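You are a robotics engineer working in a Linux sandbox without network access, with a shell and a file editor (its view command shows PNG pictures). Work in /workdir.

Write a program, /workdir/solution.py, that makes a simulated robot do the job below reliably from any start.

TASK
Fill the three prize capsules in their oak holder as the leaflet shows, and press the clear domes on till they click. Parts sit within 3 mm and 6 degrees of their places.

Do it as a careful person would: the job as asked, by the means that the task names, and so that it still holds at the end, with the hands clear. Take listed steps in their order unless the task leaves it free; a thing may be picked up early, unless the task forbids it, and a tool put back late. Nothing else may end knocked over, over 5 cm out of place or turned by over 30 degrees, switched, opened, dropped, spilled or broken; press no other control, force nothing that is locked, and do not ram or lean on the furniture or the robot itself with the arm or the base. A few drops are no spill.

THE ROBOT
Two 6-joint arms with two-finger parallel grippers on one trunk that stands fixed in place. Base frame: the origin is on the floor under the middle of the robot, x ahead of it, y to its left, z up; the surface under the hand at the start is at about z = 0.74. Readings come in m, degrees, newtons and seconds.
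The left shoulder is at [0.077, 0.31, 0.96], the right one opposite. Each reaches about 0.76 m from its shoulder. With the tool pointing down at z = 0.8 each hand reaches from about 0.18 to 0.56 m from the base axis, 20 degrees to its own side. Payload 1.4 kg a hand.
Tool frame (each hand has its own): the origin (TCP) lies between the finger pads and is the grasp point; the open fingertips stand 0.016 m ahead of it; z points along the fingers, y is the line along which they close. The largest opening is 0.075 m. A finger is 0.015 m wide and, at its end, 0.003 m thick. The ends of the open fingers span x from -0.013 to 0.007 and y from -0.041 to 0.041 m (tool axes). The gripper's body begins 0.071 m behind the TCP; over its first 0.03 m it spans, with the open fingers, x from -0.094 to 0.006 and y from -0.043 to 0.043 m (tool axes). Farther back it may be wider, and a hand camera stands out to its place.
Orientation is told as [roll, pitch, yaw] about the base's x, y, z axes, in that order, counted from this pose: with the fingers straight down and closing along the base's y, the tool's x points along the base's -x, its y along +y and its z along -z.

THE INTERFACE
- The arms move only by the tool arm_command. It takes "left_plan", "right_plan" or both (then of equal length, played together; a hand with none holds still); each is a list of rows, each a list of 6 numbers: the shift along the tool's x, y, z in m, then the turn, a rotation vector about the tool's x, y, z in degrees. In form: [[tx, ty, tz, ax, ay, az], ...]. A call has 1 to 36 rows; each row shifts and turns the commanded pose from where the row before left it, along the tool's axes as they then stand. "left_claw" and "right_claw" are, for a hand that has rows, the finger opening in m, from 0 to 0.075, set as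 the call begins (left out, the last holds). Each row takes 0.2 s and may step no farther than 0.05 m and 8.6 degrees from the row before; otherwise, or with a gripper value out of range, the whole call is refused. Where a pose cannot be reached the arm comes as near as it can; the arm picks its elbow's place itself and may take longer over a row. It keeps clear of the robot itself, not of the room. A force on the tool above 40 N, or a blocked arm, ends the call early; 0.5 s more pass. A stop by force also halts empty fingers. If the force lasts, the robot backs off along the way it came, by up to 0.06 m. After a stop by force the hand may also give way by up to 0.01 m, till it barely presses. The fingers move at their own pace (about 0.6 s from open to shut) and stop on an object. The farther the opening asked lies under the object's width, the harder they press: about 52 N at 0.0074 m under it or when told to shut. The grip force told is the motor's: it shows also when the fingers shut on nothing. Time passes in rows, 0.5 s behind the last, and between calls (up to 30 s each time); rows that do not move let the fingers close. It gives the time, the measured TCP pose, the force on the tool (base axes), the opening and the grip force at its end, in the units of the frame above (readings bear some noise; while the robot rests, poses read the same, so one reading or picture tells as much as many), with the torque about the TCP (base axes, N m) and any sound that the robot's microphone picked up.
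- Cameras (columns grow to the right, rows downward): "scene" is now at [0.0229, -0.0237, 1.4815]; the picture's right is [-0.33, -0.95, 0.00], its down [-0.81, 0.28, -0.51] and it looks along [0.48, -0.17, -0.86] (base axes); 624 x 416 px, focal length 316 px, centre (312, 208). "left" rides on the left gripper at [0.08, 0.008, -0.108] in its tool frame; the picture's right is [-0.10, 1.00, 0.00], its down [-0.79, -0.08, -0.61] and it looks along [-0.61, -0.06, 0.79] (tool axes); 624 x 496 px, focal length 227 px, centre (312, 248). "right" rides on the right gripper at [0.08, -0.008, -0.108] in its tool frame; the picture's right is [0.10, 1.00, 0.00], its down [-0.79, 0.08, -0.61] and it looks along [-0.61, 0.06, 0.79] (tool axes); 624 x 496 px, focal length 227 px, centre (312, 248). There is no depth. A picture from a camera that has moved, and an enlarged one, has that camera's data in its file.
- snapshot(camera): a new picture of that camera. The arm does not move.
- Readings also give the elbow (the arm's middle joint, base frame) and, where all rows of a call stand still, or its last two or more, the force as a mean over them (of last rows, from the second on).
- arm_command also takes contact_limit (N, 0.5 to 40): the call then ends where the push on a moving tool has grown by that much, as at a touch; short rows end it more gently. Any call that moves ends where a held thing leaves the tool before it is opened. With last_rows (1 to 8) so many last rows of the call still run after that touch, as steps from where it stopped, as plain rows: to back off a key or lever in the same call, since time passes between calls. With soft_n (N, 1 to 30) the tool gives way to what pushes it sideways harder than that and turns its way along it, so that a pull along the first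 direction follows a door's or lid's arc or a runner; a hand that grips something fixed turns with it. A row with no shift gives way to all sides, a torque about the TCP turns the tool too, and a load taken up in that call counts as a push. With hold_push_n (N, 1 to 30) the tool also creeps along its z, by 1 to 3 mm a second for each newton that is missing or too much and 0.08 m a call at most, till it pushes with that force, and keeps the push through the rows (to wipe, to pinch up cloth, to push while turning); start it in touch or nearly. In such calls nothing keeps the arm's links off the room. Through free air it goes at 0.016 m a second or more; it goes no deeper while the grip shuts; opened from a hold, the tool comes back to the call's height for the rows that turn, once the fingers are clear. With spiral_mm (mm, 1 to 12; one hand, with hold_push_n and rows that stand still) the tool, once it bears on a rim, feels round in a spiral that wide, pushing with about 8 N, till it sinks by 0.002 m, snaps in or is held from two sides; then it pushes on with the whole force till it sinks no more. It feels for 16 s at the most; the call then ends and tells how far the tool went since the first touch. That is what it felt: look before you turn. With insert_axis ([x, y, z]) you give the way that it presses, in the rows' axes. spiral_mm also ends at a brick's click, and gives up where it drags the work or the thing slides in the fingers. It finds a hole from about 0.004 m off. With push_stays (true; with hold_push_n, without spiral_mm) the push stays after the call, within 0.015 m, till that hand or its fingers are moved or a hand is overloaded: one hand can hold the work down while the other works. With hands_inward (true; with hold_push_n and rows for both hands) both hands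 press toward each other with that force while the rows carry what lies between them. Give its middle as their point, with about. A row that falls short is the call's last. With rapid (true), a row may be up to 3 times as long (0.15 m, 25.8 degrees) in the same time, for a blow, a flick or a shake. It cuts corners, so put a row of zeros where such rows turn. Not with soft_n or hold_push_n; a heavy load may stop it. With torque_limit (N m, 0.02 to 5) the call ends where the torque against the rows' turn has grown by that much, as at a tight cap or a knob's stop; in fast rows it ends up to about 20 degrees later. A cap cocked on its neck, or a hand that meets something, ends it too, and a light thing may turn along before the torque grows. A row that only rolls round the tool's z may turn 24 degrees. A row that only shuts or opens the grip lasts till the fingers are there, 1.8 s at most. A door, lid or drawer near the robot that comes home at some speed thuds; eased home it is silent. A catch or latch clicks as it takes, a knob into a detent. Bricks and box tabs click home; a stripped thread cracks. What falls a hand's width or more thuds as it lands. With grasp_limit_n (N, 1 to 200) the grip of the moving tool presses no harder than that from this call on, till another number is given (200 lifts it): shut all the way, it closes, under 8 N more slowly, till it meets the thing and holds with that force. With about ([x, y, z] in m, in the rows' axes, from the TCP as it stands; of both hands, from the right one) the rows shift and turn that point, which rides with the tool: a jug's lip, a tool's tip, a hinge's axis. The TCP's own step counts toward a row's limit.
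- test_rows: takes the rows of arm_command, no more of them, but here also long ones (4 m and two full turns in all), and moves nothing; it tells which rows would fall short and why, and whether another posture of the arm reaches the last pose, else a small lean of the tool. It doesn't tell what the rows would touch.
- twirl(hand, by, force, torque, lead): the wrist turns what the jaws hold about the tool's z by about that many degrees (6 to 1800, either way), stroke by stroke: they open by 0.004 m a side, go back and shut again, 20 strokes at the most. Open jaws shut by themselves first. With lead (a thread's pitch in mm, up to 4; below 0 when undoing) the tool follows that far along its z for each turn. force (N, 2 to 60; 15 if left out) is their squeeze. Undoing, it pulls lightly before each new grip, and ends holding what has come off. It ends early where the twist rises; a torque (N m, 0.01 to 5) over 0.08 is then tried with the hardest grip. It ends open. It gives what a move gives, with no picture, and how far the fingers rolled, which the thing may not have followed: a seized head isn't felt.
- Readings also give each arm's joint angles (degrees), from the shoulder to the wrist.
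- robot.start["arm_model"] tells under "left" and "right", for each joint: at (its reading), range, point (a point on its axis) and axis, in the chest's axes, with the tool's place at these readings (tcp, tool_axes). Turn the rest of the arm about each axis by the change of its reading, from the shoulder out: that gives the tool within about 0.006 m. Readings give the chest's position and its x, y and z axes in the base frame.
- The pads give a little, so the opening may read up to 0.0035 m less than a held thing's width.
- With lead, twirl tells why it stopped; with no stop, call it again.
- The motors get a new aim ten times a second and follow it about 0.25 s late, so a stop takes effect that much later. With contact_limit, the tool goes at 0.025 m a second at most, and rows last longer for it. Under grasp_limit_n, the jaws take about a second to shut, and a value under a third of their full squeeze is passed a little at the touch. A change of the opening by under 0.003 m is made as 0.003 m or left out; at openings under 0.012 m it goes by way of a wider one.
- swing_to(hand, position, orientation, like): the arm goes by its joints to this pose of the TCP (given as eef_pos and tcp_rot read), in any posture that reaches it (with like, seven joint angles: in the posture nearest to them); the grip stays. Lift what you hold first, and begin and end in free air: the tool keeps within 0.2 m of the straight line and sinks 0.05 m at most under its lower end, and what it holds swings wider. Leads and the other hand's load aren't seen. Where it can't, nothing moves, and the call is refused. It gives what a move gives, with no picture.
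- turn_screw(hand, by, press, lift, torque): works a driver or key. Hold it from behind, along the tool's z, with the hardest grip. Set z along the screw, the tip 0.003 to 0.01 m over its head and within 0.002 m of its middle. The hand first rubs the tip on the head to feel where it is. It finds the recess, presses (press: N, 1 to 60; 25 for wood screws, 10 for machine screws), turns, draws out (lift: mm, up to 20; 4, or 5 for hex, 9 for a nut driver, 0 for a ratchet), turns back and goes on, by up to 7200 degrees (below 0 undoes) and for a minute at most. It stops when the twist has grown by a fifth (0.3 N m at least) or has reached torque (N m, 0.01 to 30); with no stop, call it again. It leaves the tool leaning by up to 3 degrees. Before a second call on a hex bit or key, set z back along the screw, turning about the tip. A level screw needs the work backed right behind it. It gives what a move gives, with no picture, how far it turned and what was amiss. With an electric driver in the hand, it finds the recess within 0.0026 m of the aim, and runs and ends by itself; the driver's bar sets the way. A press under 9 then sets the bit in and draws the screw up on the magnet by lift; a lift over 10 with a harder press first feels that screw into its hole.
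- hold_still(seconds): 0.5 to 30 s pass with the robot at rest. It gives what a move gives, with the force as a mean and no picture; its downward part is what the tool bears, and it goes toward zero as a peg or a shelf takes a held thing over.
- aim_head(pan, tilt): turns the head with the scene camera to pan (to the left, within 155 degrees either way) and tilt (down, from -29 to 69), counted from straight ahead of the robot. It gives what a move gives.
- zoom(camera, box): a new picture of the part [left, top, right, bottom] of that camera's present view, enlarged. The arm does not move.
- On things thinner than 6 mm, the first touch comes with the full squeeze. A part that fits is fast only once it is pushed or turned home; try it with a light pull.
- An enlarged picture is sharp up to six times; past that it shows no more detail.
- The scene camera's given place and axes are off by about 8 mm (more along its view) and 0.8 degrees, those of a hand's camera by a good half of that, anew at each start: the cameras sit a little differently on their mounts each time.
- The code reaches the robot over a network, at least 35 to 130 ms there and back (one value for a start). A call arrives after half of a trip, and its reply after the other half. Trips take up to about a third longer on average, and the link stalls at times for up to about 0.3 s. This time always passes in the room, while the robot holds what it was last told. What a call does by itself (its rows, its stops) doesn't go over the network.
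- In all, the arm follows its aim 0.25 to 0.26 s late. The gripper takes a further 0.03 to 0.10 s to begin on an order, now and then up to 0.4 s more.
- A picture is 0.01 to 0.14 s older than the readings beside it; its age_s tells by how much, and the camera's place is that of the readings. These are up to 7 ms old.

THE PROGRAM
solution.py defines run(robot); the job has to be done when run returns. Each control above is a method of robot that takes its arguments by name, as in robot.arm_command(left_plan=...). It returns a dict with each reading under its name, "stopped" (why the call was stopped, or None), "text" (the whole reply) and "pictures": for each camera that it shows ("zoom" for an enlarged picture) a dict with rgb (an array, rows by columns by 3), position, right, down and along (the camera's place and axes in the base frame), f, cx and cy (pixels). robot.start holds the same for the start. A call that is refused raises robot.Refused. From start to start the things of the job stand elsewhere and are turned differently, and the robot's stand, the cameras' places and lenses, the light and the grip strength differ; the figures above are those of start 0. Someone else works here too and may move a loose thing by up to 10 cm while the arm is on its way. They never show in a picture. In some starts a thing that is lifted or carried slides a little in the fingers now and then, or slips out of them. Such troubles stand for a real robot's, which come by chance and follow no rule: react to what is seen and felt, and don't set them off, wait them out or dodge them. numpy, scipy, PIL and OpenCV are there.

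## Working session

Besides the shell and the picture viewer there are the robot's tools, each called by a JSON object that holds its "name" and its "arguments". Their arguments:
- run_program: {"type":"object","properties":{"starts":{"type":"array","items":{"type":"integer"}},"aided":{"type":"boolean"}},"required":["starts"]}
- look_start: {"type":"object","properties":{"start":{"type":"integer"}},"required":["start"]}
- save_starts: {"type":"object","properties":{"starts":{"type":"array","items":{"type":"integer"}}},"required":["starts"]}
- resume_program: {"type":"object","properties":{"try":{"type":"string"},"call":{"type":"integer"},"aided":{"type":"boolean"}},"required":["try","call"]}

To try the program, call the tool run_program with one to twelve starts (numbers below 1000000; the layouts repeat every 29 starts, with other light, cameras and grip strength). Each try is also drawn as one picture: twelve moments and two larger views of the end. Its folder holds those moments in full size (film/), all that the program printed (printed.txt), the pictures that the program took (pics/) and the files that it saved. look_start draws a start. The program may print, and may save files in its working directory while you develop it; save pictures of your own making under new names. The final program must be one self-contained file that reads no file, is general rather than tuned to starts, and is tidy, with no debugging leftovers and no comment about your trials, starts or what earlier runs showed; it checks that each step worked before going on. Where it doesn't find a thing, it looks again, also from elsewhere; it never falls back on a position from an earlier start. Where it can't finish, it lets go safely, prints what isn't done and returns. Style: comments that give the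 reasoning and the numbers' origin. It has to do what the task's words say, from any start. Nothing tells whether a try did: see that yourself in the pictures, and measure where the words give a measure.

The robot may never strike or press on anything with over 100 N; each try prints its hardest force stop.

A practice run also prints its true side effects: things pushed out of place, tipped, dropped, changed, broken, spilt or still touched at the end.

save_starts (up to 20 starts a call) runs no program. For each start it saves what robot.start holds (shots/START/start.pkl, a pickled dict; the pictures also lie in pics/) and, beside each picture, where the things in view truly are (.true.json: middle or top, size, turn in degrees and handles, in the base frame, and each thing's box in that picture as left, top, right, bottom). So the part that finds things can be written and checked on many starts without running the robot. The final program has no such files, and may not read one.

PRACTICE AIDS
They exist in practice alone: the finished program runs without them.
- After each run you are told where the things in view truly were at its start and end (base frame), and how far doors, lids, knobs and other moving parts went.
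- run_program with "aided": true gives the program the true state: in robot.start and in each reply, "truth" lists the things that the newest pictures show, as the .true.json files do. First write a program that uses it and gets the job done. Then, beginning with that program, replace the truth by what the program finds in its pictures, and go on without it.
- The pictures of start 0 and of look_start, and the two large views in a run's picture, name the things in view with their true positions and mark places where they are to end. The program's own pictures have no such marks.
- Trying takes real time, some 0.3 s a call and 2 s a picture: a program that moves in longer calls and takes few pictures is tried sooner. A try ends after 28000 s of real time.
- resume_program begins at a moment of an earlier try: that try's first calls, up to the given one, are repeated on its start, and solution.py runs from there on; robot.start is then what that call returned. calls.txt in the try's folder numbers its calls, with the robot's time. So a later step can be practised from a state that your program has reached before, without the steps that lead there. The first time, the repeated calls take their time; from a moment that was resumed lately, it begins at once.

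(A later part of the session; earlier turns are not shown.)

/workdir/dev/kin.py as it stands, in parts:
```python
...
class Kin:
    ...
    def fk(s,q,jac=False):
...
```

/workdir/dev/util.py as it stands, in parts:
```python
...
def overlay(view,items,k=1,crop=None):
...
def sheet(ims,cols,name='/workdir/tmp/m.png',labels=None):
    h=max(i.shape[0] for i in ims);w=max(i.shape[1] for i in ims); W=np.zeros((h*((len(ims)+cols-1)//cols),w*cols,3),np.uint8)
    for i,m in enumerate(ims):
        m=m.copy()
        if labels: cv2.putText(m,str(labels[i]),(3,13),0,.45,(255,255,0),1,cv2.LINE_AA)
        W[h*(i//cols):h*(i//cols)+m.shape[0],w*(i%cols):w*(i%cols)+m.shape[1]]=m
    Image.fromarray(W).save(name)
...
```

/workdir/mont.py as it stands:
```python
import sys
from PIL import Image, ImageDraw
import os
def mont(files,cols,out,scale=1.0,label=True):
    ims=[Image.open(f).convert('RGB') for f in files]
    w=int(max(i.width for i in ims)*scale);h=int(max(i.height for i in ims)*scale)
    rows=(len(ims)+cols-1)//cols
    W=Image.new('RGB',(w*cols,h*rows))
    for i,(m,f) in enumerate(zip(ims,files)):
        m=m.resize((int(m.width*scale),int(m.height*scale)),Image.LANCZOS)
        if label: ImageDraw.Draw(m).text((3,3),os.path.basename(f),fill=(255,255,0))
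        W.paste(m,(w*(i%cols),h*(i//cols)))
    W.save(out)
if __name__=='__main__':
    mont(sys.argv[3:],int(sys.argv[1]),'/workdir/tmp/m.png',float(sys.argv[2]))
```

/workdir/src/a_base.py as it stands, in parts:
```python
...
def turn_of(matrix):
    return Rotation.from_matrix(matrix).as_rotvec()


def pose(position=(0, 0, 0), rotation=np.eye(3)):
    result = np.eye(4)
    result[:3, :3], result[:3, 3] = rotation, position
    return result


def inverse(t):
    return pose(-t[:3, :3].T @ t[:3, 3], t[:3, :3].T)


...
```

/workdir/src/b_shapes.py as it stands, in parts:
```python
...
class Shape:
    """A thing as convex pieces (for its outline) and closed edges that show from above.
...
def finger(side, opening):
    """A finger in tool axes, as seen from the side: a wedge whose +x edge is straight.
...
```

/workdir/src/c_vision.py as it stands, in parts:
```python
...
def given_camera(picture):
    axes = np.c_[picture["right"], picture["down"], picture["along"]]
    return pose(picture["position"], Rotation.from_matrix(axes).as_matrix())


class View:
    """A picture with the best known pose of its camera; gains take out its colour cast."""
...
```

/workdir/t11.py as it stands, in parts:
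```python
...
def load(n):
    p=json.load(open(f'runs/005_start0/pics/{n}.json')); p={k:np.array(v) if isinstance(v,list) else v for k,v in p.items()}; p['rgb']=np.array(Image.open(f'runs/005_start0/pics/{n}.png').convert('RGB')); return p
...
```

```bash
cd /workdir && cat src/c_vision.py && cat dev/util.py dev/kin.py dev/mv.py
```

```text
# ---------------------------------------------------------------- pictures

def given_camera(picture):
    axes = np.c_[picture["right"], picture["down"], picture["along"]]
    return pose(picture["position"], Rotation.from_matrix(axes).as_matrix())


class View:
    """A picture with the best known pose of its camera; gains take out its colour cast."""

    def __init__(self, picture, camera, gains=(1, 1, 1)):
        self.rgb = picture["rgb"].astype(np.float32) * np.float32(gains)
        self.focal, self.centre = picture["f"], np.array([picture["cx"], picture["cy"]])
        self.size = np.array(self.rgb.shape[1::-1])
        self.camera = camera
        smooth = cv2.GaussianBlur(self.rgb, (0, 0), 0.8)
        self.tone = np.sqrt(smooth + 8)  # the root lets edges in shadow count as well
        red, green, blue = cv2.split(smooth)
        a, b = red - (green + blue) / 2, (green - blue) * 0.866
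        self.hue = np.degrees(np.arctan2(b, a))  # glare adds white, which leaves the hue alone
        self.chroma = np.hypot(a, b) / (smooth.max(2) + 20)

    def local(self, points):
        return (np.asarray(points) - self.camera[:3, 3]) @ self.camera[:3, :3]

    def project(self, points):
        local = self.local(points)
        return self.centre + self.focal * local[..., :2] / np.maximum(local[..., 2:], 5 * MM)

    def rays(self, pixels):
        flat = (np.asarray(pixels, float) - self.centre) / self.focal
        return np.concatenate([flat, np.ones_like(flat[..., :1])], -1) @ self.camera[:3, :3].T

    def on_level(self, pixels, z):
        rays, eye = self.rays(pixels), self.camera[:3, 3]
        return eye + rays * (z - eye[2]) / rays[..., 2:]

    def scale(self, point):
        """Pixels per metre at that point."""
        return self.focal / self.local(point)[2]

    def shows(self, pixels, margin=2):
        return np.all((pixels > margin) & (pixels < self.size - margin), -1)

    def likeness(self, shape):
        """From 0 to 1 for each pixel: how well it has that thing's colour."""
        off = np.abs((self.hue - shape.hue + 180) % 360 - 180) / shape.hue_range
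        return np.clip(2.5 - 2 * off, 0, 1) * np.clip(self.chroma / shape.chroma * 1.5 - 1, 0, 1)

    def outlines(self, pieces):
        return [hull_of(self.project(piece)) for piece in pieces]


def sample(image, pixels):
    """Image values at an array (rows, columns, 2) of pixel places; a pixel's middle is at .5."""
    return cv2.remap(image, (pixels - 0.5).astype(np.float32), None, cv2.INTER_LINEAR,
                     borderMode=cv2.BORDER_REPLICATE)


def hull_order(pixels):
    return cv2.convexHull(pixels.astype(np.float32), returnPoints=False)[:, 0]


def hull_of(pixels):
    return pixels[hull_order(pixels)]


def outward(polygon):
    along = np.roll(polygon, -1, 0) - polygon
    length = np.linalg.norm(along, axis=1) + 1e-9
    return np.c_[along[:, 1], -along[:, 0]] / length[:, None], length


def outside(polygon, pixels):
    """How far pixels lie outside a convex polygon (below 0 inside)."""
    normals = outward(polygon)[0]
    return (pixels @ normals.T - (polygon * normals).sum(1)).max(-1)


def placed(shape, where):
    return [apply(where, piece) for piece in shape.pieces]


def visible_edges(view, shape, where, blockers=(), count=240):
    """Points on the edges that the thing shows: (own place, normal in the picture, is outline).

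    blockers are convex pieces in the world; they hide whatever lies behind their front.
    """
    pixels = [view.project(piece) for piece in placed(shape, where)]
    orders = [hull_order(p) for p in pixels]
    hulls = [p[order] for p, order in zip(pixels, orders)]
    loops = [piece[order] for piece, order in zip(shape.pieces, orders)] + list(shape.creases)
    whole = np.clip(np.vstack(hulls), 0, view.size)
    spacing = max(outward(hull_of(whole))[1].sum() / count, 1.0)
    points, normals, outline = [], [], []
    for i, loop in enumerate(loops):
        normal, length = outward(view.project(apply(where, loop)))
        ends = np.cumsum(length)
        run = np.arange(spacing / 2, ends[-1], max(spacing, ends[-1] / (4 * count)))
        side = np.searchsorted(ends, run)
        share = 1 - (ends[side] - run) / length[side]
        at = loop[side] + share[:, None] * (np.roll(loop, -1, 0)[side] - loop[side])
        seen = view.project(apply(where, at))
        keep = view.shows(seen)
        for j, hull in enumerate(hulls):
            if i < len(hulls) and j != i:
                keep &= outside(hull, seen) > 0.3
        if i >= len(hulls):  # where a crease runs along the outline, it counts once
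            keep &= np.min([outside(hull, seen) for hull in hulls], 0) < -1.5
        points.append(at[keep])
        normals.append(normal[side][keep])
        outline.append(np.full(keep.sum(), i < len(hulls)))
    points, normals, outline = np.vstack(points), np.vstack(normals), np.concatenate(outline)
    keep = ~hidden(view, apply(where, points), blockers)
    return points[keep], normals[keep], outline[keep]


def hidden(view, points, blockers, margin=0.8 * MM):
    seen, depth = view.project(points), view.local(points)[:, 2]
    result = np.zeros(len(points), bool)
    for piece in blockers:
        front = view.local(piece)[:, 2].min()
        if front > 10 * MM:
            near = outside(hull_of(view.project(piece)), seen) < 1.5 + margin * view.focal / depth
            result |= near & (depth > front)
    return result


def slopes(image, pixels, normals, reach):
    """The image's slope along each normal: (offsets, slopes by point, offset and channel)."""
    step = 0.5 if reach < 6 else 1.0
    offsets = np.arange(-np.ceil(reach) - 2 * step, np.ceil(reach) + 2.1 * step, step)
    values = sample(image, pixels[:, None] + normals[:, None] * offsets[None, :, None])
    values = values.reshape(len(pixels), len(offsets), -1)
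    return offsets[1:-1], (values[:, 2:] - values[:, :-2]) / (2 * step)


def peaks(offsets, strength, reach):
    """The nearest strong peak of each row, to a fraction of a pixel: (offset, strength)."""
    middle = strength[:, 1:-1]
    is_peak = (middle >= strength[:, :-2]) & (middle >= strength[:, 2:])
    merit = is_peak * np.sqrt(np.maximum(middle, 0)) * np.exp(-0.5 * (offsets[1:-1] / reach) ** 2)
    rows, best = np.arange(len(strength)), merit.argmax(1) + 1
    before, top, after = (strength[rows, best + k] for k in (-1, 0, 1))
    fine = np.clip((before - after) / np.minimum(2 * (before - 2 * top + after), -1e-9), -0.5, 0.5)
    return offsets[best] + fine * (offsets[1] - offsets[0]), top * (merit.max(1) > 0)


class Fit:
    """Where a thing was found. support: share of its visible edges that the picture has too."""

    def __init__(self, where, support=0.0, count=0, information=np.zeros((6, 6))):
        self.where, self.support, self.count, self.information = where, support, count, information


def fit(view, shape, guess, sigma, reach, blockers=(), start=None):
    """Move a thing's model till its edges lie on the picture's.

    guess and sigma are what is known beforehand; edges are sought up to reach (m) away.
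    While the reach is long only the thing's own colour counts, so other edges don't lure it.
    """
    where = guess if start is None else start
    scale = view.scale(where[:3, 3])
    last = max(2.0, 0.5 * MM * scale)
    reach = max(reach * scale, last)
    reaches = np.r_[np.geomspace(reach, last, 2 + int(3 * np.log(reach / last))), last, last]
    colour = None if shape.hue is None else cv2.GaussianBlur(view.likeness(shape), (0, 0), 1.0)
    for reach in reaches:
        points, normals, outline = visible_edges(view, shape, where, blockers)
        if len(points) < 15:
            return Fit(where)
        pixels = view.project(apply(where, points))
        if colour is not None and reach > 1.6 * last:
            offsets, slope = slopes(colour, pixels, normals, reach)
            offset, strength = peaks(offsets, -slope[..., 0], reach)
            found = (strength > 0.06) & outline
        else:
            offsets, slope = slopes(view.tone, pixels, normals, reach)
            offset, strength = peaks(offsets, np.linalg.norm(slope, axis=2), reach)
            found = strength > 0.12
        targets = pixels + normals * offset[:, None]
        for _ in range(4):
            world = apply(where, points)
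            local = view.local(world)
            miss = ((targets - view.project(world)) * normals).sum(1)
            pull = np.c_[normals, -(normals * local[:, :2]).sum(1) / local[:, 2]]
            pull = (pull * view.focal / local[:, 2:]) @ view.camera[:3, :3].T
            jacobian = np.c_[pull, np.cross(world - where[:3, 3], pull)]
            # Neighbouring points err alike, so each is trusted only to half the reach.
            weight = found / (1 + (miss / (0.3 * reach)) ** 2) ** 2 / (0.5 * reach) ** 2
            information = jacobian.T @ (jacobian * weight[:, None])
            step = np.linalg.solve(information + np.diag(sigma ** -2.0),
                                   jacobian.T @ (weight * miss) + gap(where, guess) / sigma ** 2)
            where = nudged(where, step)
    return Fit(where, np.mean(found & (np.abs(miss) < 0.45 * last)), len(points), information)


import sys,glob,pickle,json,time
from PIL import Image
for _f in sorted(glob.glob('/workdir/src/[a-z]_*.py')): exec(compile(open(_f).read(),_f,'exec'))
np.set_printoptions(linewidth=200,suppress=True,precision=2)
def overlay(view,items,k=1,crop=None):
    im=cv2.resize(np.clip(255*(view.rgb/255)**.75,0,255).astype(np.uint8),None,fx=k,fy=k,interpolation=cv2.INTER_CUBIC)
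    for it in items:
        shape,where=it[:2]; pts,_,_=visible_edges(view,shape,where,it[2] if len(it)>2 else (),count=70)
        P=apply(where,pts)
        if hasattr(shape,'loop'): P=np.vstack([P,apply(where,shape.loop+ring(2*MM,0,0,8))])
        for u in view.project(P): cv2.circle(im,(int((u[0]*k-.5)*16),int((u[1]*k-.5)*16)),14,(0,255,255) if len(it)<4 else it[3],-1,cv2.LINE_AA,4)
    if crop is not None:
        c=view.project(crop[0])*k; im=cv2.getRectSubPix(im,(crop[1],crop[1]),(float(c[0]),float(c[1])))
    return im
def sheet(ims,cols,name='/workdir/tmp/m.png',labels=None):
    h=max(i.shape[0] for i in ims);w=max(i.shape[1] for i in ims); W=np.zeros((h*((len(ims)+cols-1)//cols),w*cols,3),np.uint8)
    for i,m in enumerate(ims):
        m=m.copy()
        if labels: cv2.putText(m,str(labels[i]),(3,13),0,.45,(255,255,0),1,cv2.LINE_AA)
        W[h*(i//cols):h*(i//cols)+m.shape[0],w*(i%cols):w*(i%cols)+m.shape[1]]=m
    Image.fromarray(W).save(name)
def grey_gains(rgb):
    m=np.median(rgb.reshape(-1,3),0); return m.mean()/m
import numpy as np, pickle, math
from scipy.spatial.transform import Rotation as Rot
R0=np.diag([-1.,1,-1])
def rot(rpy): return Rot.from_euler('xyz',rpy,degrees=True).as_matrix()@R0
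def rpy(R): return Rot.from_matrix(R@R0).as_euler('xyz',degrees=True)
def rv(v): return Rot.from_rotvec(v).as_matrix()
def px(p,X):
    d=np.array(X)-p['position']; z=d@p['along']
    return np.stack([p['cx']+p['f']*(d@p['right'])/z,p['cy']+p['f']*(d@p['down'])/z],-1)
J=[0,1,3,4,5,6]
class Kin:
    def __init__(s,st,h):
        m=st['arm_model'][h]; c=np.array([0,0,.96])
        s.at=np.radians(m['at'])[J]; s.rng=np.radians(m['range'])[J]
        s.pt=np.array(m['point'])[J]+c; ax=np.array(m['axis'])[J]; s.ax=ax/np.linalg.norm(ax,axis=1)[:,None]
        s.p=np.array(m['tcp'])+c; s.R=Rot.from_matrix(np.array(m['tool_axes']).T).as_matrix()
    def fk(s,q,jac=False):
        R=np.eye(3);t=np.zeros(3);A=[];P=[]
        for i in range(6):
            A.append(R@s.ax[i]);P.append(R@s.pt[i]+t)
            Q=rv(s.ax[i]*(q[i]-s.at[i])); t=t+R@(s.pt[i]-Q@s.pt[i]); R=R@Q
        p=R@s.p+t; Rt=R@s.R
        if not jac: return p,Rt
        A=np.array(A);P=np.array(P)
        return p,Rt,np.vstack([np.cross(A,p-P).T,A.T]),P
    def ik(s,p,R,q=None):
        q=np.radians([0,30,80,60,90,0.]) if q is None else q.copy()
        for _ in range(60):
            a,B,Jm,_=s.fk(q,True)
            e=np.r_[p-a,.2*Rot.from_matrix(R@B.T).as_rotvec()]; Jm[3:]*=.2
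            if np.linalg.norm(e)<1e-5: break
            d=np.linalg.solve(Jm.T@Jm+1e-4*np.eye(6),Jm.T@e); d*=min(1,.4/np.abs(d).max())
            q=np.clip(q+d,s.rng[:,0],s.rng[:,1])
        return q,np.linalg.norm(e)
def down(yaw,lean):
    "yaw about z, then lean the fingertips outward (toward tool -x) by lean"
    return Rot.from_euler('ZY',[yaw,-lean],degrees=True).as_matrix()@R0
class Arm:
    def __init__(s,robot,h):
        s.robot=robot;s.h=h;s.k=Kin(robot.start,h);s.r=robot.start
    def pose(s): return np.array(s.r[s.h+'_eef_pos']),rot(s.r[s.h+'_tcp_rot'])
    def go(s,p,R,step=.03,**kw):
        a,A=s.pose(); w=Rot.from_matrix(A.T@R).as_rotvec()
        n=int(max(1,np.ceil(np.linalg.norm(p-a)/step),np.ceil(np.degrees(np.linalg.norm(w))/8)))
        rows=[list((A@rv(w*i/n)).T@(p-a)/n)+list(np.degrees(w)/n) for i in range(n)]
        s.r=s.robot.arm_command(**{s.h+'_plan':rows+[[0]*6]},**kw); return s.r
    def azim(s,p): return np.degrees(np.arctan2(p[1]-s.k.pt[0][1],p[0]-s.k.pt[0][0]))
```

View /workdir/start0/pics/000_scene.png

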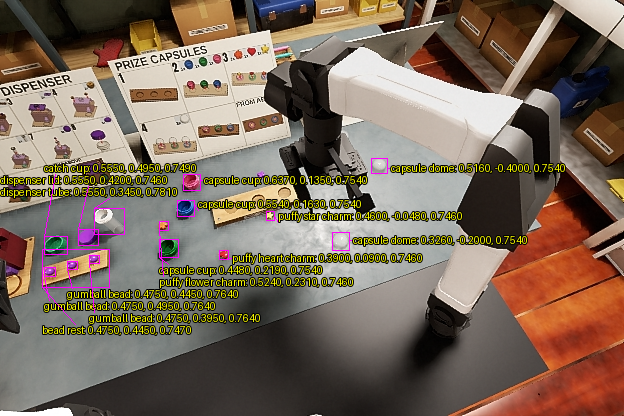

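```bash
cd /workdir && ls runs/004_start0/pics runs/006_start0 runs/007_start28 && cat dev/ex2.py dev/ex3.py dev/ex4.py t13.py && cat tab.py && cat shots/0/pics/*scene.true.json | head -60
```

```text
runs/004_start0/pics:
000_left.json
000_left.png
000_right.json
000_right.png
000_scene.json
000_scene.png
004_scene.json
004_scene.png
005_zoom.json
005_zoom.png
006_zoom.json
006_zoom.png
007_zoom.json
007_zoom.png
008_zoom.json
008_zoom.png
009_zoom.json
009_zoom.png
010_zoom.json
010_zoom.png
011_zoom.json
011_zoom.png
012_zoom.json
012_zoom.png
013_zoom.json
013_zoom.png
014_zoom.json
014_zoom.png
015_zoom.json
015_zoom.png
016_zoom.json
016_zoom.png
017_zoom.json
017_zoom.png

runs/006_start0:
calls.txt
film
film.png
log.pkl
pics
printed.txt
solution.py

runs/007_start28:
calls.txt
film
film.png
log.pkl
pics
printed.txt
solution.py
def run(robot):
    s=robot.start; A={h:Arm(robot,h) for h in('left','right')}; LOG=[]
    def park(h): A[h].r=robot.swing_to(hand=h,position=[.25,.5 if h=='left' else -.5,1.0],orientation=[0,0,0])
    park('left');park('right')
    robot.aim_head(pan=0,tilt=55)
    p=robot.snapshot(camera='scene')['pictures']['scene']
    def z(cam,p,X,w):
        c=px(p,X); a=p['rgb'].shape[0]/p['rgb'].shape[1]; b=[int(c[0]-w),int(c[1]-w*a),int(c[0]+w),int(c[1]+w*a)]
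        try: return robot.zoom(camera=cam,box=b)['pictures']['zoom']
        except robot.Refused as e: print(e)
    LOG.append(('scene',p,z('scene',p,[.51,-.03,.755],56),z('scene',p,[.5,0,.75],180)))
    rng=np.random.default_rng(0)
    for h in A:
        a=A[h]; n=0
        while n<22:
            X=np.array([rng.uniform(.44,.56),rng.uniform(-.12,.08),rng.uniform(.82,.9)])
            R=down(a.azim(X)*rng.uniform(0,1.3)+rng.uniform(-25,25),rng.uniform(5,35))
            q,e=a.k.ik(X,R)
            if e>1e-3 or q[2]<.35: continue
            n+=1
            if n==1: a.r=robot.swing_to(hand=h,position=list(X),orientation=list(rpy(R)))
            else: a.go(X,R)
            r=robot.snapshot(camera=h); 
            LOG.append((h,{k:v for k,v in r.items() if k!='pictures'},r['pictures'][h]))
        park(h)
    a=A['left']
    for X in ([.448,.219,.754],[.39,.09,.746],[.524,.231,.746],[.554,.163,.754]):
        for lean,dz in ((0,.06),(30,.035)):
            X=np.array(X); R=down(a.azim(X),lean); P=X+[0,0,dz]
            if a.k.ik(P,R)[1]>1e-3: continue
            a.go(P+[0,0,.06],R); a.go(P,R)
            r=robot.snapshot(camera='left'); p=r['pictures']['left']
            LOG.append(('obj',{k:v for k,v in r.items() if k!='pictures'},p,z('left',p,X,70),X))
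            a.go(P+[0,0,.06],R)
    park('left')
    a=A['right']
    for X in ([.326,-.2,.754],[.516,-.4,.754]):
        for lean,dz in ((0,.06),(30,.035)):
            X=np.array(X); R=down(a.azim(X),lean); P=X+[0,0,dz]
            if a.k.ik(P,R)[1]>1e-3: continue
            a.go(P+[0,0,.06],R); a.go(P,R)
            r=robot.snapshot(camera='right'); p=r['pictures']['right']
            LOG.append(('obj',{k:v for k,v in r.items() if k!='pictures'},p,z('right',p,X,70),X))
            a.go(P+[0,0,.06],R)
    pickle.dump(LOG,open('log.pkl','wb'))
def run(robot):
    s=robot.start; A={h:Arm(robot,h) for h in('left','right')}; LOG=[]
    def park(h): A[h].r=robot.swing_to(hand=h,position=[.25,.5 if h=='left' else -.5,1.0],orientation=[0,0,0])
    park('left');park('right')
    def z(cam,p,X,w):
        c=px(p,X); a=p['rgb'].shape[0]/p['rgb'].shape[1]; b=[int(c[0]-w),int(c[1]-w*a),int(c[0]+w),int(c[1]+w*a)]
        try: return robot.zoom(camera=cam,box=b)['pictures']['zoom']
        except robot.Refused as e: print(e)
    a=A['left']
    for t in s['truth']:
        if 'charm' not in t['name'] or 'butter' in t['name']: continue
        X=np.array(t['centre'])
        for lean,out,dz,yaw in ((-5,.085,.04,0),(20,0,.04,0),(20,0,.04,60),(20,0,.04,-60),(40,0,.03,0)):
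            az=np.radians(a.azim(X)); R=down(a.azim(X)+yaw,lean); P=X+[out*np.cos(az),out*np.sin(az),dz]
            if a.k.ik(P,R)[1]>1e-3: print('no',t['name'],lean); continue
            a.go(P+[0,0,.06],R); r=a.go(P,R)
            p=robot.snapshot(camera='left')['pictures']['left']
            LOG.append((t,r,p,z('left',p,X+[0,0,.008],52)))
            a.go(P+[0,0,.06],R)
    park('left')
    robot.aim_head(pan=0,tilt=42)
    p=robot.snapshot(camera='scene')['pictures']['scene']
    LOG.append(z('scene',p,[.69,.0,.79],52))
    pickle.dump(LOG,open('log.pkl','wb'))
def run(robot):
    s=robot.start; LOG={}
    for h in('left','right'): robot.swing_to(hand=h,position=[.22,.52 if h=='left' else -.52,1.0],orientation=[0,0,0])
    robot.aim_head(pan=0,tilt=58); robot.hold_still(seconds=.5)
    r=robot.snapshot(camera='scene'); p=r['pictures']['scene']; LOG['wide']=p; LOG['truth']=r['truth']
    def z(c,f):
        w=312*p['f']/f; b=[c[0]-w,c[1]-w*2/3,c[0]+w,c[1]+w*2/3]
        return robot.zoom(camera='scene',box=[float(x) for x in b])['pictures']['zoom']
    c=px(p,[.45,0,.75]); w=300*p['f']/820
    LOG['tiles']=[z(c+[-w,0],820),z(c+[w,0],820)]
    LOG['close']=[(t,z(px(p,t['centre']),6*p['f'])) for t in r['truth'] if 'dome' in t['name'] or ('charm' in t['name'] and 'butter' not in t['name'])]
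    LOG['holder']=z(px(p,[.485,0,.755]),1100)
    pickle.dump(LOG,open('log.pkl','wb'))
exec(open('dev/util.py').read())
L=pickle.load(open('runs/007_start28/log.pkl','rb'))[:-1]
ims=[];lab=[];out=[]
for t,r,p,z in L:
    sh=CHARMS[t['name'].split()[1]]; v=View(z,given_camera(z),grey_gains(L[6][3]['rgb']))
    lk=v.likeness(sh); n,lb,st,ce=cv2.connectedComponentsWithStats((lk>.5).astype(np.uint8)); i=1+st[1:,4].argmax()
    c=v.on_level(ce[i]+.5,TABLE+.006); g=upright([c[0],c[1],TABLE],(t['yaw']+90)*DEG)
    t0=time.time(); f=fit(v,sh,g,spread(20,15,3,8),.004)
    print(sh.name,round(f.support,2),f.count,gap(g,f.where)/[MM,MM,MM,DEG,DEG,DEG],np.median(v.hue[lb==i]).round(),round(time.time()-t0,2))
    ims.append(overlay(v,[(sh,f.where)],1,(f.where[:3,3]+[0,0,.006],370))); out.append((sh.name,z,f.where))
sheet(ims,5); pickle.dump(out,open('tmp/charmfits.pkl','wb'))
import json,pickle,glob
for s in range(29):
    st=pickle.load(open(f'shots/{s}/start.pkl','rb'))
    d={}
    for c in ['scene','left','right']:
        for t in json.load(open(f'shots/{s}/pics/000_{c}.true.json'))['things']:
            d[(t['name'],tuple(t['centre']))]=t
    print(s,st['left_eef_pos'],st['right_eef_pos'],st['head pan, tilt'],st['chest position'], st['pictures']['scene']['f'],st['pictures']['left']['f'],st['pictures']['right']['f'])
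    for k in sorted(d):
        if any(w in k[0] for w in ['capsule','charm','holder']): print('    ',k[0],k[1],d[k]['yaw'],d[k]['tilt'], {a:b for a,b in d[k].items() if a not in ['name','centre','size','yaw','tilt','foot_top_z','box']})
    print('    other',[(k[0],k[1]) for k in d if not any(w in k[0] for w in ['capsule','charm','holder','gumball'])])
{"time_s": 0.0, "things": [{"name": "capsule cup", "centre": [0.637, 0.135, 0.754], "size": [0.044, 0.044, 0.028], "yaw": -1.0, "tilt": 0, "foot_top_z": [0.74, 0.768], "box": [183, 174, 200, 190]}, {"name": "puffy star charm", "centre": [0.46, -0.048, 0.746], "size": [0.023, 0.022, 0.012], "yaw": -119.0, "tilt": 0, "foot_top_z": [0.74, 0.752], "box": [266, 211, 274, 220]}, {"name": "capsule cup", "centre": [0.448, 0.219, 0.754], "size": [0.044, 0.044, 0.028], "yaw": 127.0, "tilt": 0, "foot_top_z": [0.74, 0.768], "box": [159, 239, 178, 257]}, {"name": "puffy heart charm", "centre": [0.39, 0.09, 0.746], "size": [0.023, 0.023, 0.012], "yaw": 45.0, "tilt": 0, "foot_top_z": [0.74, 0.752], "box": [219, 250, 228, 259]}, {"name": "capsule cup", "centre": [0.554, 0.163, 0.754], "size": [0.044, 0.044, 0.028], "yaw": -105.0, "tilt": 0, "foot_top_z": [0.74, 0.768], "box": [177, 200, 194, 216]}, {"name": "puffy flower charm", "centre": [0.524, 0.231, 0.746], "size": [0.023, 0.023, 0.012], "yaw": -58.0, "tilt": 0, "foot_top_z": [0.74, 0.752], "box": [159, 221, 168, 230]}, {"name": "capsule dome", "centre": [0.516, -0.4, 0.754], "size": [0.044, 0.044, 0.028], "yaw": -139.0, "tilt": 0, "foot_top_z": [0.74, 0.768], "box": [371, 158, 387, 173]}, {"name": "capsule dome", "centre": [0.659, -0.34, 0.754], "size": [0.044, 0.044, 0.028], "yaw": -102.0, "tilt": 0, "foot_top_z": [0.74, 0.768]}, {"name": "capsule dome", "centre": [0.326, -0.2, 0.754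], "size": [0.044, 0.044, 0.028], "yaw": -52.0, "tilt": 0, "foot_top_z": [0.74, 0.768], "box": [332, 232, 349, 250]}, {"name": "gumball bead", "centre": [0.475, 0.445, 0.764], "size": [0.02, 0.02, 0.02], "yaw": -90.0, "tilt": 0, "foot_top_z": [0.754, 0.774], "box": [67, 261, 77, 269]}, {"name": "gumball bead", "centre": [0.475, 0.495, 0.764], "size": [0.02, 0.02, 0.02], "yaw": -90.0, "tilt": 0, "foot_top_z": [0.754, 0.774], "box": [44, 267, 55, 276]}, {"name": "gumball bead", "centre": [0.475, 0.395, 0.764], "size": [0.02, 0.02, 0.02], "yaw": -90.0, "tilt": 0, "foot_top_z": [0.754, 0.774], "box": [89, 255, 99, 263]}, {"name": "bead rest", "centre": [0.475, 0.445, 0.747], "size": [0.15, 0.05, 0.015], "yaw": -90.0, "tilt": 0, "foot_top_z": [0.74, 0.755], "box": [42, 249, 109, 287]}, {"name": "dispenser tube", "centre": [0.555, 0.345, 0.781], "size": [0.04, 0.04, 0.082], "yaw": -90.0, "tilt": 0, "foot_top_z": [0.74, 0.822], "box": [94, 208, 124, 234]}, {"name": "dispenser lid", "centre": [0.555, 0.42, 0.746], "size": [0.042, 0.042, 0.013], "yaw": -90.0, "tilt": 0, "foot_top_z": [0.74, 0.753], "box": [78, 229, 98, 245]}, {"name": "catch cup", "centre": [0.555, 0.495, 0.749], "size": [0.044, 0.044, 0.019], "yaw": -90.0, "tilt": 0, "foot_top_z": [0.74, 0.759], "box": [44, 236, 67, 254]}]}
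```

```bash
cd /workdir && python3 - <<'E'
import pickle
from PIL import Image
L=pickle.load(open('runs/007_start28/log.pkl','rb'))
im=Image.fromarray(L[-1]['rgb']); im.resize((1248,832),Image.LANCZOS).save('tmp/leaf.png')
E
python3 mont.py 3 0.7 runs/004_start0/pics/00[5-9]_zoom.png runs/004_start0/pics/01[0-3]_zoom.png
```

```text
(no output)
```

View /workdir/tmp/m.png

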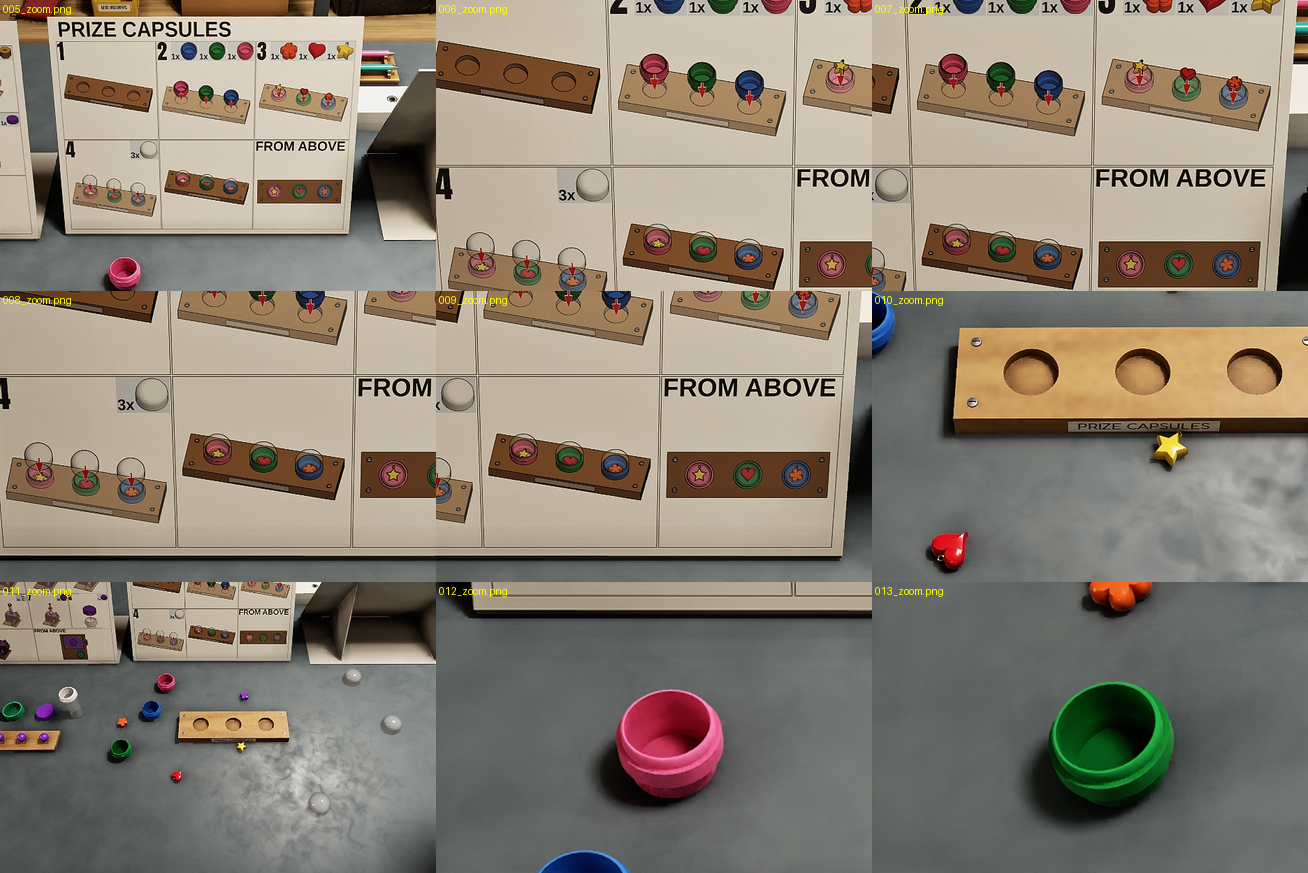

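```bash
cd /workdir && cat >> src/a_base.py <<'E'
def tool_pose(reply, side):
    """The TCP's pose as the motors read it."""
    angles = Rotation.from_euler("xyz", reply[side + "_tcp_rot"], degrees=True)
    return pose(reply[side + "_eef_pos"], angles.as_matrix() @ POINTING_DOWN)


E
sed -i 's|^TABLE = 0.74.*|POINTING_DOWN = np.diag([-1.0, 1.0, -1.0])  # the tool'"'"'s axes at zero roll, pitch and yaw\n&|' src/a_base.py
cat > t14.py <<'E'
exec(open('dev/util.py').read())
ims=[]
for s in (0,3,7,12):
    st=pickle.load(open(f'shots/{s}/start.pkl','rb'))
    for h in ('left','right'):
        p=st['pictures'][h]; T=tool_pose(st,h); M=inverse(T)@given_camera(p)
        print(s,h,M[:3,3]*1000,np.degrees(turn_of(M[:3,:3])),p['f'],st[h+'_grip_width'])
        v=View(p,M)
        F=Shape('f',finger(1,.075)+finger(-1,.075))
        im=overlay(v,[(F,np.eye(4))],2)
        ims.append(im[380:900,250:1000])
sheet(ims[:6],2)
E
python3 t14.py
```

```text
0 left [  79.47    8.26 -108.13] [-28.46 -31.27  91.84] 227.3 0.075
0 right [  79.3    -8.03 -108.04] [-30.68 -27.58  81.1 ] 227.3 0.075
3 left [  80.24    8.08 -108.51] [-28.48 -31.4   91.76] 227.3 0.0751
3 right [  79.32   -7.37 -108.02] [-30.55 -27.79  81.1 ] 227.3 0.0751
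7 left [  79.39    7.37 -108.33] [-28.63 -31.35  91.83] 227.3 0.075
7 right [  79.59   -8.14 -107.6 ] [-30.71 -27.71  81.22] 227.3 0.075
12 left [  79.08    7.46 -108.52] [-28.43 -31.49  91.78] 227.3 0.0751
12 right [  79.83   -8.27 -107.93] [-30.57 -27.9   81.08] 227.3 0.0751
```

View /workdir/tmp/m.png

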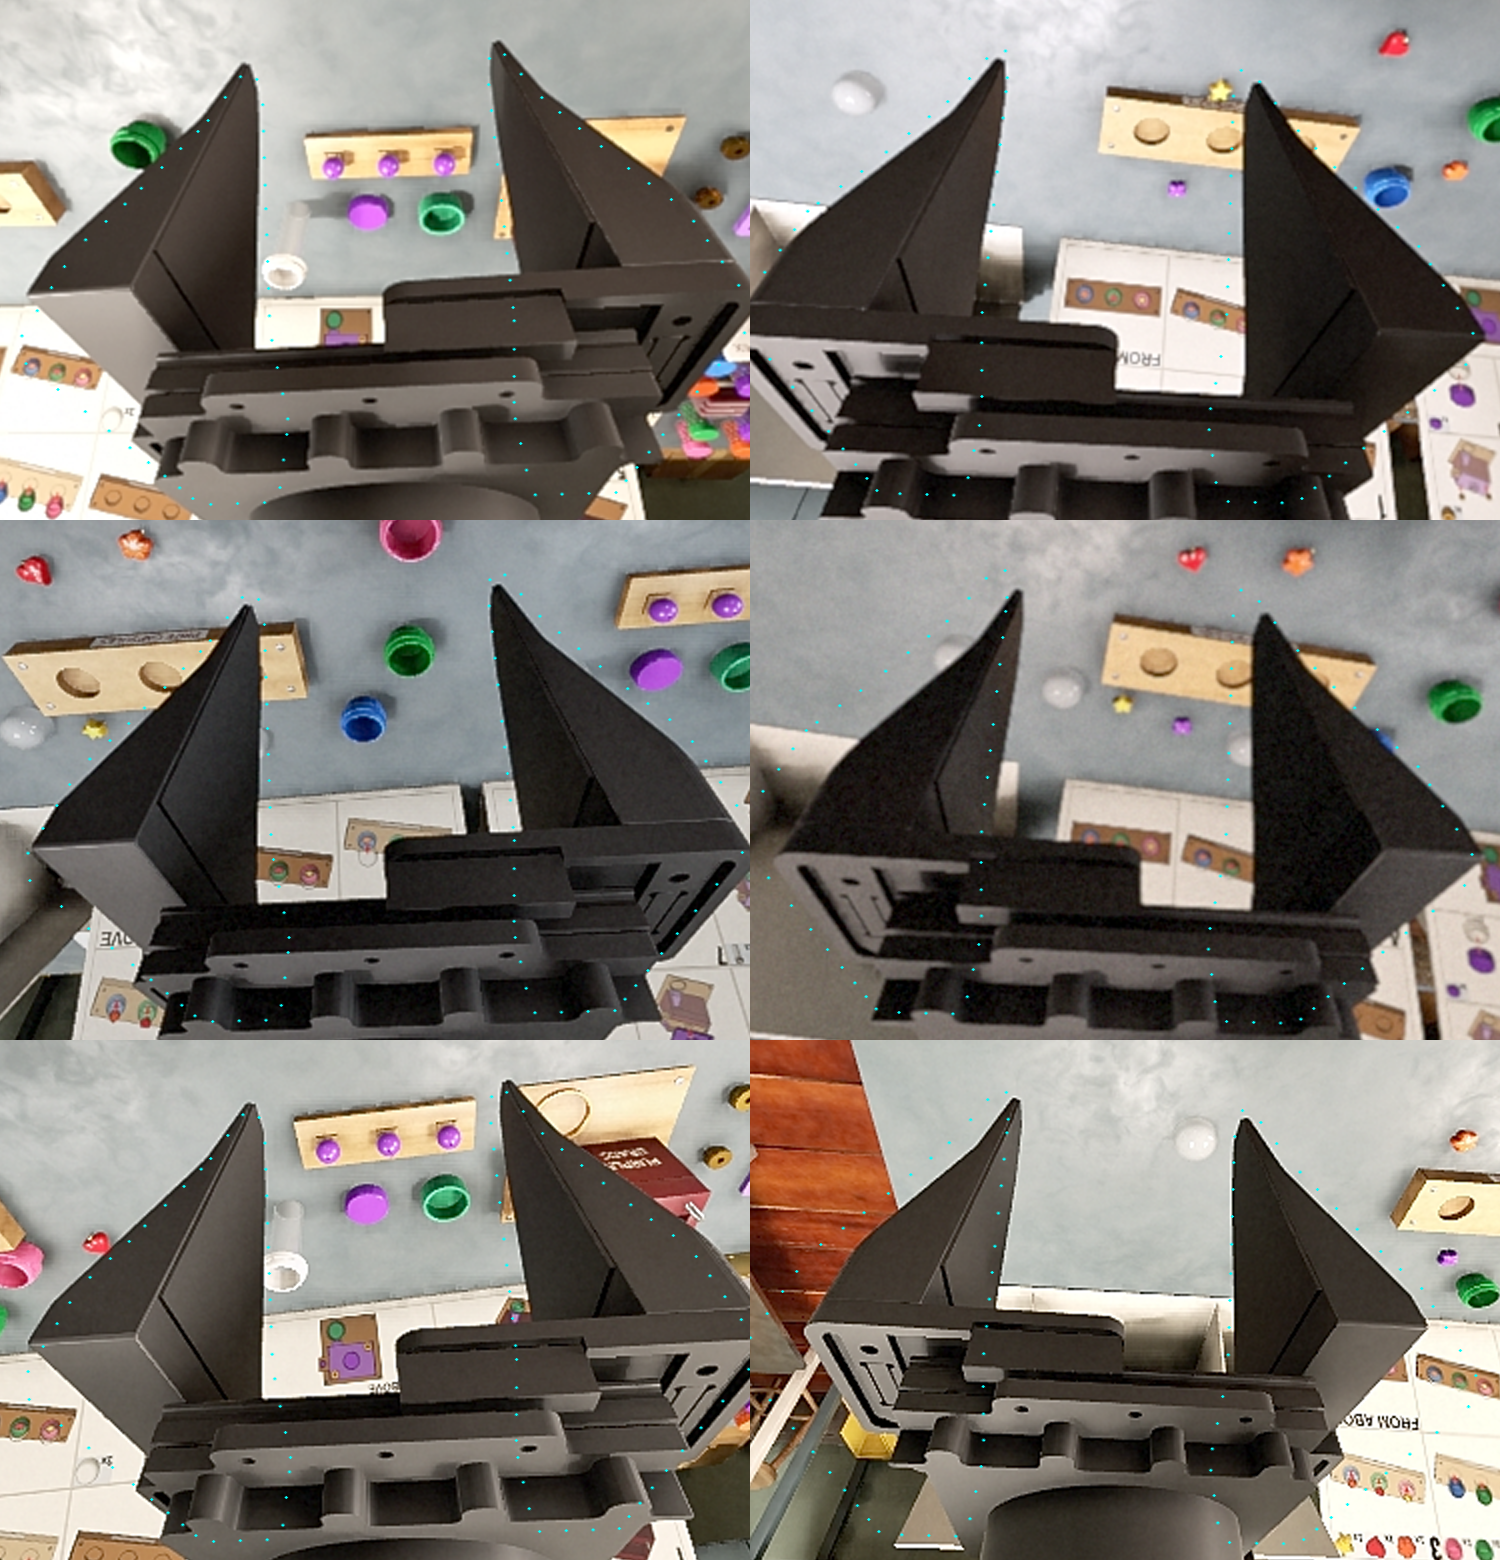

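```bash
cd /workdir && python3 - <<'E'
exec(open('dev/util.py').read())
np.set_printoptions(precision=4)
st=pickle.load(open('shots/0/start.pkl','rb'))
print([k for k in st])
for h in('left',):
    for k,v in st['arm_model'][h].items(): print(k,v)
L=pickle.load(open('runs/006_start0/log.pkl','rb'))
for e in L[1:4]+L[23:26]:
    print(e[0],list(e[1]),given_camera(e[2])[:3,3])
L=pickle.load(open('runs/007_start28/log.pkl','rb'))[:-1]
for t,r,p,z in L[:8]:
    M=inverse(tool_pose(r,'left'))@given_camera(p); print(M[:3,3]*1000,np.degrees(turn_of(M[:3,:3])), r['left_joint angles'],r['left_force'])
print(r['text'])
for h in('left','right'):
  Ms=[]
  for s in range(29):
    st=pickle.load(open(f'shots/{s}/start.pkl','rb')); M=inverse(tool_pose(st,h))@given_camera(st['pictures'][h]); Ms.append(np.r_[M[:3,3]*1000,np.degrees(turn_of(M[:3,:3]))])
  print(np.mean(Ms,0),np.std(Ms,0))
print(sorted(pickle.load(open(f'shots/{s}/start.pkl','rb'))['pictures']['left']['f'] for s in range(29)))
E
cat t10.py | head -70
```

```text
['stopped', 'text', 't', 'left_eef_pos', 'left_tcp_rot', 'left_force', 'left_wrist_torque', 'left_grip_width', 'left_finger_force', 'left_joint angles', 'left_elbow', 'right_eef_pos', 'right_tcp_rot', 'right_force', 'right_wrist_torque', 'right_grip_width', 'right_finger_force', 'right_joint angles', 'right_elbow', 'chest position', 'chest axes', 'head pan, tilt', 'pictures', 'arm_model']
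at [-31.39, 5.36, 0.0, 103.91, 70.56, 90.71, -31.31]
range [[-148.0, 173.0], [-88.0, 118.0], [0.0, 0.0], [2.0, 175.0], [-88.0, 88.0], [2.0, 178.0], [-118.0, 118.0]]
point [[0.06, 0.3, -0.0409], [0.0771, 0.3104, 0.0], [0.0771, 0.3104, 0.0], [0.0982, 0.3233, 0.2628], [0.3125, 0.454, 0.2386], [0.3464, 0.4747, 0.1647], [0.3125, 0.4546, 0.1293]]
axis [[0.0, 0.0, -1.0], [-0.5208, 0.8537, 0.0], [0.0, 0.0, 0.0], [-0.5208, 0.8537, 0.0], [-0.5208, 0.8537, 0.0], [0.8537, 0.5208, 0.003], [0.0039, -0.0121, 0.9999]]
slides [False, False, False, False, False, False, False]
tcp [0.268, 0.4561, -0.0015]
tool_axes [[-1.0, -0.0014, 0.0039], [-0.0013, 0.9999, 0.0121], [-0.0039, 0.0121, -0.9999]]
left ['stopped', 'text', 'taken'] [ 0.3594 -0.0314  0.8912]
left ['stopped', 'text', 'taken'] [0.3974 0.0838 0.9784]
left ['stopped', 'text', 'taken'] [0.3594 0.043  0.9776]
right ['stopped', 'text', 'taken'] [ 0.4508 -0.0492  0.8768]
right ['stopped', 'text', 'taken'] [ 0.4522 -0.1167  0.9505]
right ['stopped', 'text', 'taken'] [ 0.4382 -0.0683  0.9542]
[  80.0302    7.7126 -108.3106] [-28.4809 -31.2778  91.7629] [14.4, 71.4, 0.0, 36.5, 77.0, 89.8, 0.1] [-0.7, -0.8, 0.3]
[  80.2116    7.7014 -108.3323] [-28.537  -31.2658  91.7803] [14.2, 26.8, 0.0, 117.7, 15.2, 90.3, 0.2] [0.3, -0.5, -0.3]
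[  79.6875    8.0807 -108.4456] [-28.5699 -31.3415  91.7545] [16.6, 30.4, 0.0, 111.5, 28.4, 107.3, 60.7] [1.1, -0.3, 0.4]
[  79.9467    7.1945 -108.3968] [-28.4277 -31.2232  91.7335] [12.0, 30.8, 0.0, 110.9, 28.8, 72.5, -60.7] [0.8, -0.6, -0.2]
[  79.5857    7.8229 -108.036 ] [-28.4984 -31.2202  91.7646] [14.4, 21.4, 0.0, 140.5, -22.7, 90.4, 0.3] [0.0, 0.0, 0.5]
[  80.0839    7.6508 -108.0037] [-28.5483 -31.2869  91.7187] [5.0, 32.1, 0.0, 108.9, 19.0, 90.0, 0.0] [0.6, 0.2, -0.3]
[  79.8777    7.9682 -108.4115] [-28.5755 -31.3663  91.7   ] [6.9, 35.3, 0.0, 102.8, 31.6, 107.7, 60.4] [0.1, 0.0, 1.8]
[  80.4612    7.5913 -107.6984] [-28.3069 -31.2019  91.5744] [3.4, 35.4, 0.0, 103.4, 31.3, 72.4, -60.2] [-2.0, 0.7, 0.3]
t: 44.8
left_eef_pos: [0.4583, 0.2626, 0.7863]
left_tcp_rot: [0.1, -20.1, -65.2]
left_force: [-2.0, 0.7, 0.3]
left_wrist_torque: [-0.03, -0.02, 0.0]
left_grip_width: 0.075
left_finger_force: 0.1
left_joint angles: [3.4, 35.4, 0.0, 103.4, 31.3, 72.4, -60.2]
left_elbow: [0.233, 0.29, 1.175]
right_eef_pos: [0.251, -0.5017, 0.9994]
right_tcp_rot: [-0.3, 0.1, -0.3]
right_force: [0.7, -0.2, 0.4]
right_wrist_torque: [-0.04, -0.01, -0.01]
right_grip_width: 0.075
right_finger_force: 0.0
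right_joint angles: [-40.5, 8.2, 0.0, 91.4, 80.3, 90.3, -40.2]
right_elbow: [0.1041, -0.337, 1.2208]
left joints allow a turn about the tool's z of: [50.0, -190.0]
chest position: [-0.0001, 0.0, 0.9601]
chest axes: [[1.0, 0.0, 0.0], [0.0, 1.0, 0.0], [0.0, 0.0, 1.0]]
head pan, tilt: [15.2, 58.9]
[  79.7949    7.7089 -108.177   -28.4785  -31.3599   91.7772] [0.4614 0.3675 0.3641 0.0679 0.0667 0.0507]
[  79.9122   -7.9422 -107.8849  -30.5991  -27.7133   81.0917] [0.4853 0.3932 0.1796 0.0677 0.0704 0.0588]
[227.3, 227.3, 227.3, 227.3, 227.3, 227.3, 227.3, 227.3, 227.3, 227.3, 227.3, 227.3, 227.3, 227.3, 227.3, 227.3, 227.3, 227.3, 227.3, 227.3, 227.3, 227.3, 227.3, 227.3, 227.3, 227.3, 227.3, 227.3, 227.3]
from dev.vis0 import *
st=pickle.load(open('shots/0/start.pkl','rb'))
np.set_printoptions(linewidth=200,suppress=True)
def grav(k,q):
    p,R,Jm,P=k.fk(q,True); A=Jm[3:].T
    tool=p-R[:,2]*.1-R[:,0]*.04
    ms=[((P[1]+P[2])/2,1.4,1),((P[2]+P[3])/2,1.0,2),(P[4],.45,3),(P[5],.4,4),(tool,.7,5)]
    return np.array([sum(A[j]@np.cross(c-P[j],[0,0,-9.81*m]) for c,m,l in ms if l>=j) for j in range(6)])
for h in('left','right'):
    k=Kin(st,h); D,mp,mR=pickle.load(open(f'tmp/D_{h}.pkl','rb'))
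    qs=np.array([d[0] for d in D]); dq=np.sign(np.diff(qs,axis=0,prepend=qs[:1]))
    G=np.array([grav(k,q) for q in qs]); 
    if h=='left':print(G.round(2)[:6])
    keep=[i for i,d in enumerate(D) if d[3]>100]
    for use in ('base cam off','base cam off sag','base cam off sag lash','base cam off sag gain','base cam off sag gain lash'):
        def res(x,raw=False):
            out=[]
            for i in keep:
                q,C,R,_=D[i]
                qq=q+x[12:18]+('sag' in use)*x[18:24]*G[i]-('lash' in use)*x[24:30]*dq[i]+('gain' in use)*x[30:36]*(q-qs.mean(0))
                a,A=k.fk(qq); a=a+x[:3]+np.cross(x[3:6],a-[.5,0,.75]); A=rv(x[3:6])@A
                Rm=A@rv(x[9:12])@mR; Cm=a+A@(mp+x[6:9])
                w=Rot.from_matrix(R@Rm.T).as_rotvec(); 
                e=C-Cm+np.cross(w,a-Cm)
                out.append(np.r_[e*1e3,np.degrees(w)])
            out=np.array(out)
            if raw: return out
            pr=np.r_[[.01]*3,[.002]*3,[.004]*3,[.008]*3,[.03]*6,[.002,.002,.002,.01,.01,.01],[.005]*6,[.01]*6]
            return np.r_[(out/[.4,.4,.4,.12,.12,.12]).ravel(),x/pr]
        s=least_squares(res,np.zeros(36),x_scale=.01); r=res(s.x,True)
        print(h,use,'rms',r.std(0).round(2),'cost',round(s.cost))
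        x=s.x;print('   base',(x[:3]*1e3).round(1),np.degrees(x[3:6]).round(2),'cam',(x[6:9]*1e3).round(1),np.degrees(x[9:12]).round(2),'off',np.degrees(x[12:18]).round(2),'sag',np.degrees(x[18:24]).round(2),'lash',np.degrees(x[24:30]).round(2),'gain',x[30:].round(3))
```

```bash
cd /workdir && python3 - <<'E'
exec(open('dev/util.py').read())
from dev.kin import Kin,J
np.set_printoptions(precision=3)
S=[pickle.load(open(f'shots/{s}/start.pkl','rb')) for s in range(29)]
for h in('left','right'):
  k=Kin(S[0],h);A=[];B=[];C=[]
  for st in S:
    m=st['arm_model'][h];T=pose(*k.fk(np.radians(m['at'])[J]))
    A.append(gap(T,tool_pose(st,h))); M=inverse(T)@given_camera(st['pictures'][h]); B.append(np.r_[M[:3,3],turn_of(M[:3,:3])])
    C.append(np.r_[np.array(m['tcp'])+[0,0,.96]-T[:3,3],0,0,0])
  u=np.array([MM]*3+[DEG]*3)
  print(h,np.std(A,0)/u,np.std(B,0)/u,np.std(C,0)/u,np.mean(A,0)/u, np.mean(B,0)/u)
print(S[0]['pictures']['left']['position'],S[0]['pictures']['left']['right'],[k for k in S[0]['pictures']['left']])
print([s['arm_model']['left']['point'][0] for s in S[:4]],[s['chest position'] for s in S[:4]])
E
```

```text
left [0.126 0.132 0.078 0.027 0.029 0.03 ] [0.472 0.315 0.346 0.063 0.064 0.046] [0.037 0.034 0.025 0.    0.    0.   ] [ 0.051 -0.084  0.016 -0.004  0.005 -0.017] [  79.732    7.656 -108.199  -28.468  -31.365   91.793]
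right [0.151 0.101 0.123 0.029 0.028 0.026] [0.487 0.393 0.142 0.058 0.058 0.048] [0.03  0.032 0.03  0.    0.    0.   ] [-0.061 -0.098 -0.023  0.003  0.007 -0.03 ] [  79.964   -8.004 -107.871  -30.591  -27.715   81.122]
[0.189 0.463 1.067] [0.096 0.995 0.013] ['position', 'right', 'down', 'along', 'f', 'cx', 'cy', 'age_s', 'rgb']
[[0.06, 0.3, -0.0409], [0.06, 0.3, -0.0409], [0.06, 0.3, -0.0409], [0.06, 0.3, -0.0409]] [[-0.0002, 0.0002, 0.96], [0.0002, 0.0, 0.9602], [-0.0, -0.0001, 0.9599], [-0.0, 0.0001, 0.9599]]
```

```bash
cd /workdir && cat > t15.py <<'E'
exec(open('dev/util.py').read())
ims=[]
for s in (29,31,33,35,37,39):
    L=pickle.load(open(f'runs/008_start{s}/log.pkl','rb'))
    ims+= [t['rgb'] for t in L['tiles']]
sheet(ims[:8],2)
E
python3 t15.py
```

```text
(no output)
```

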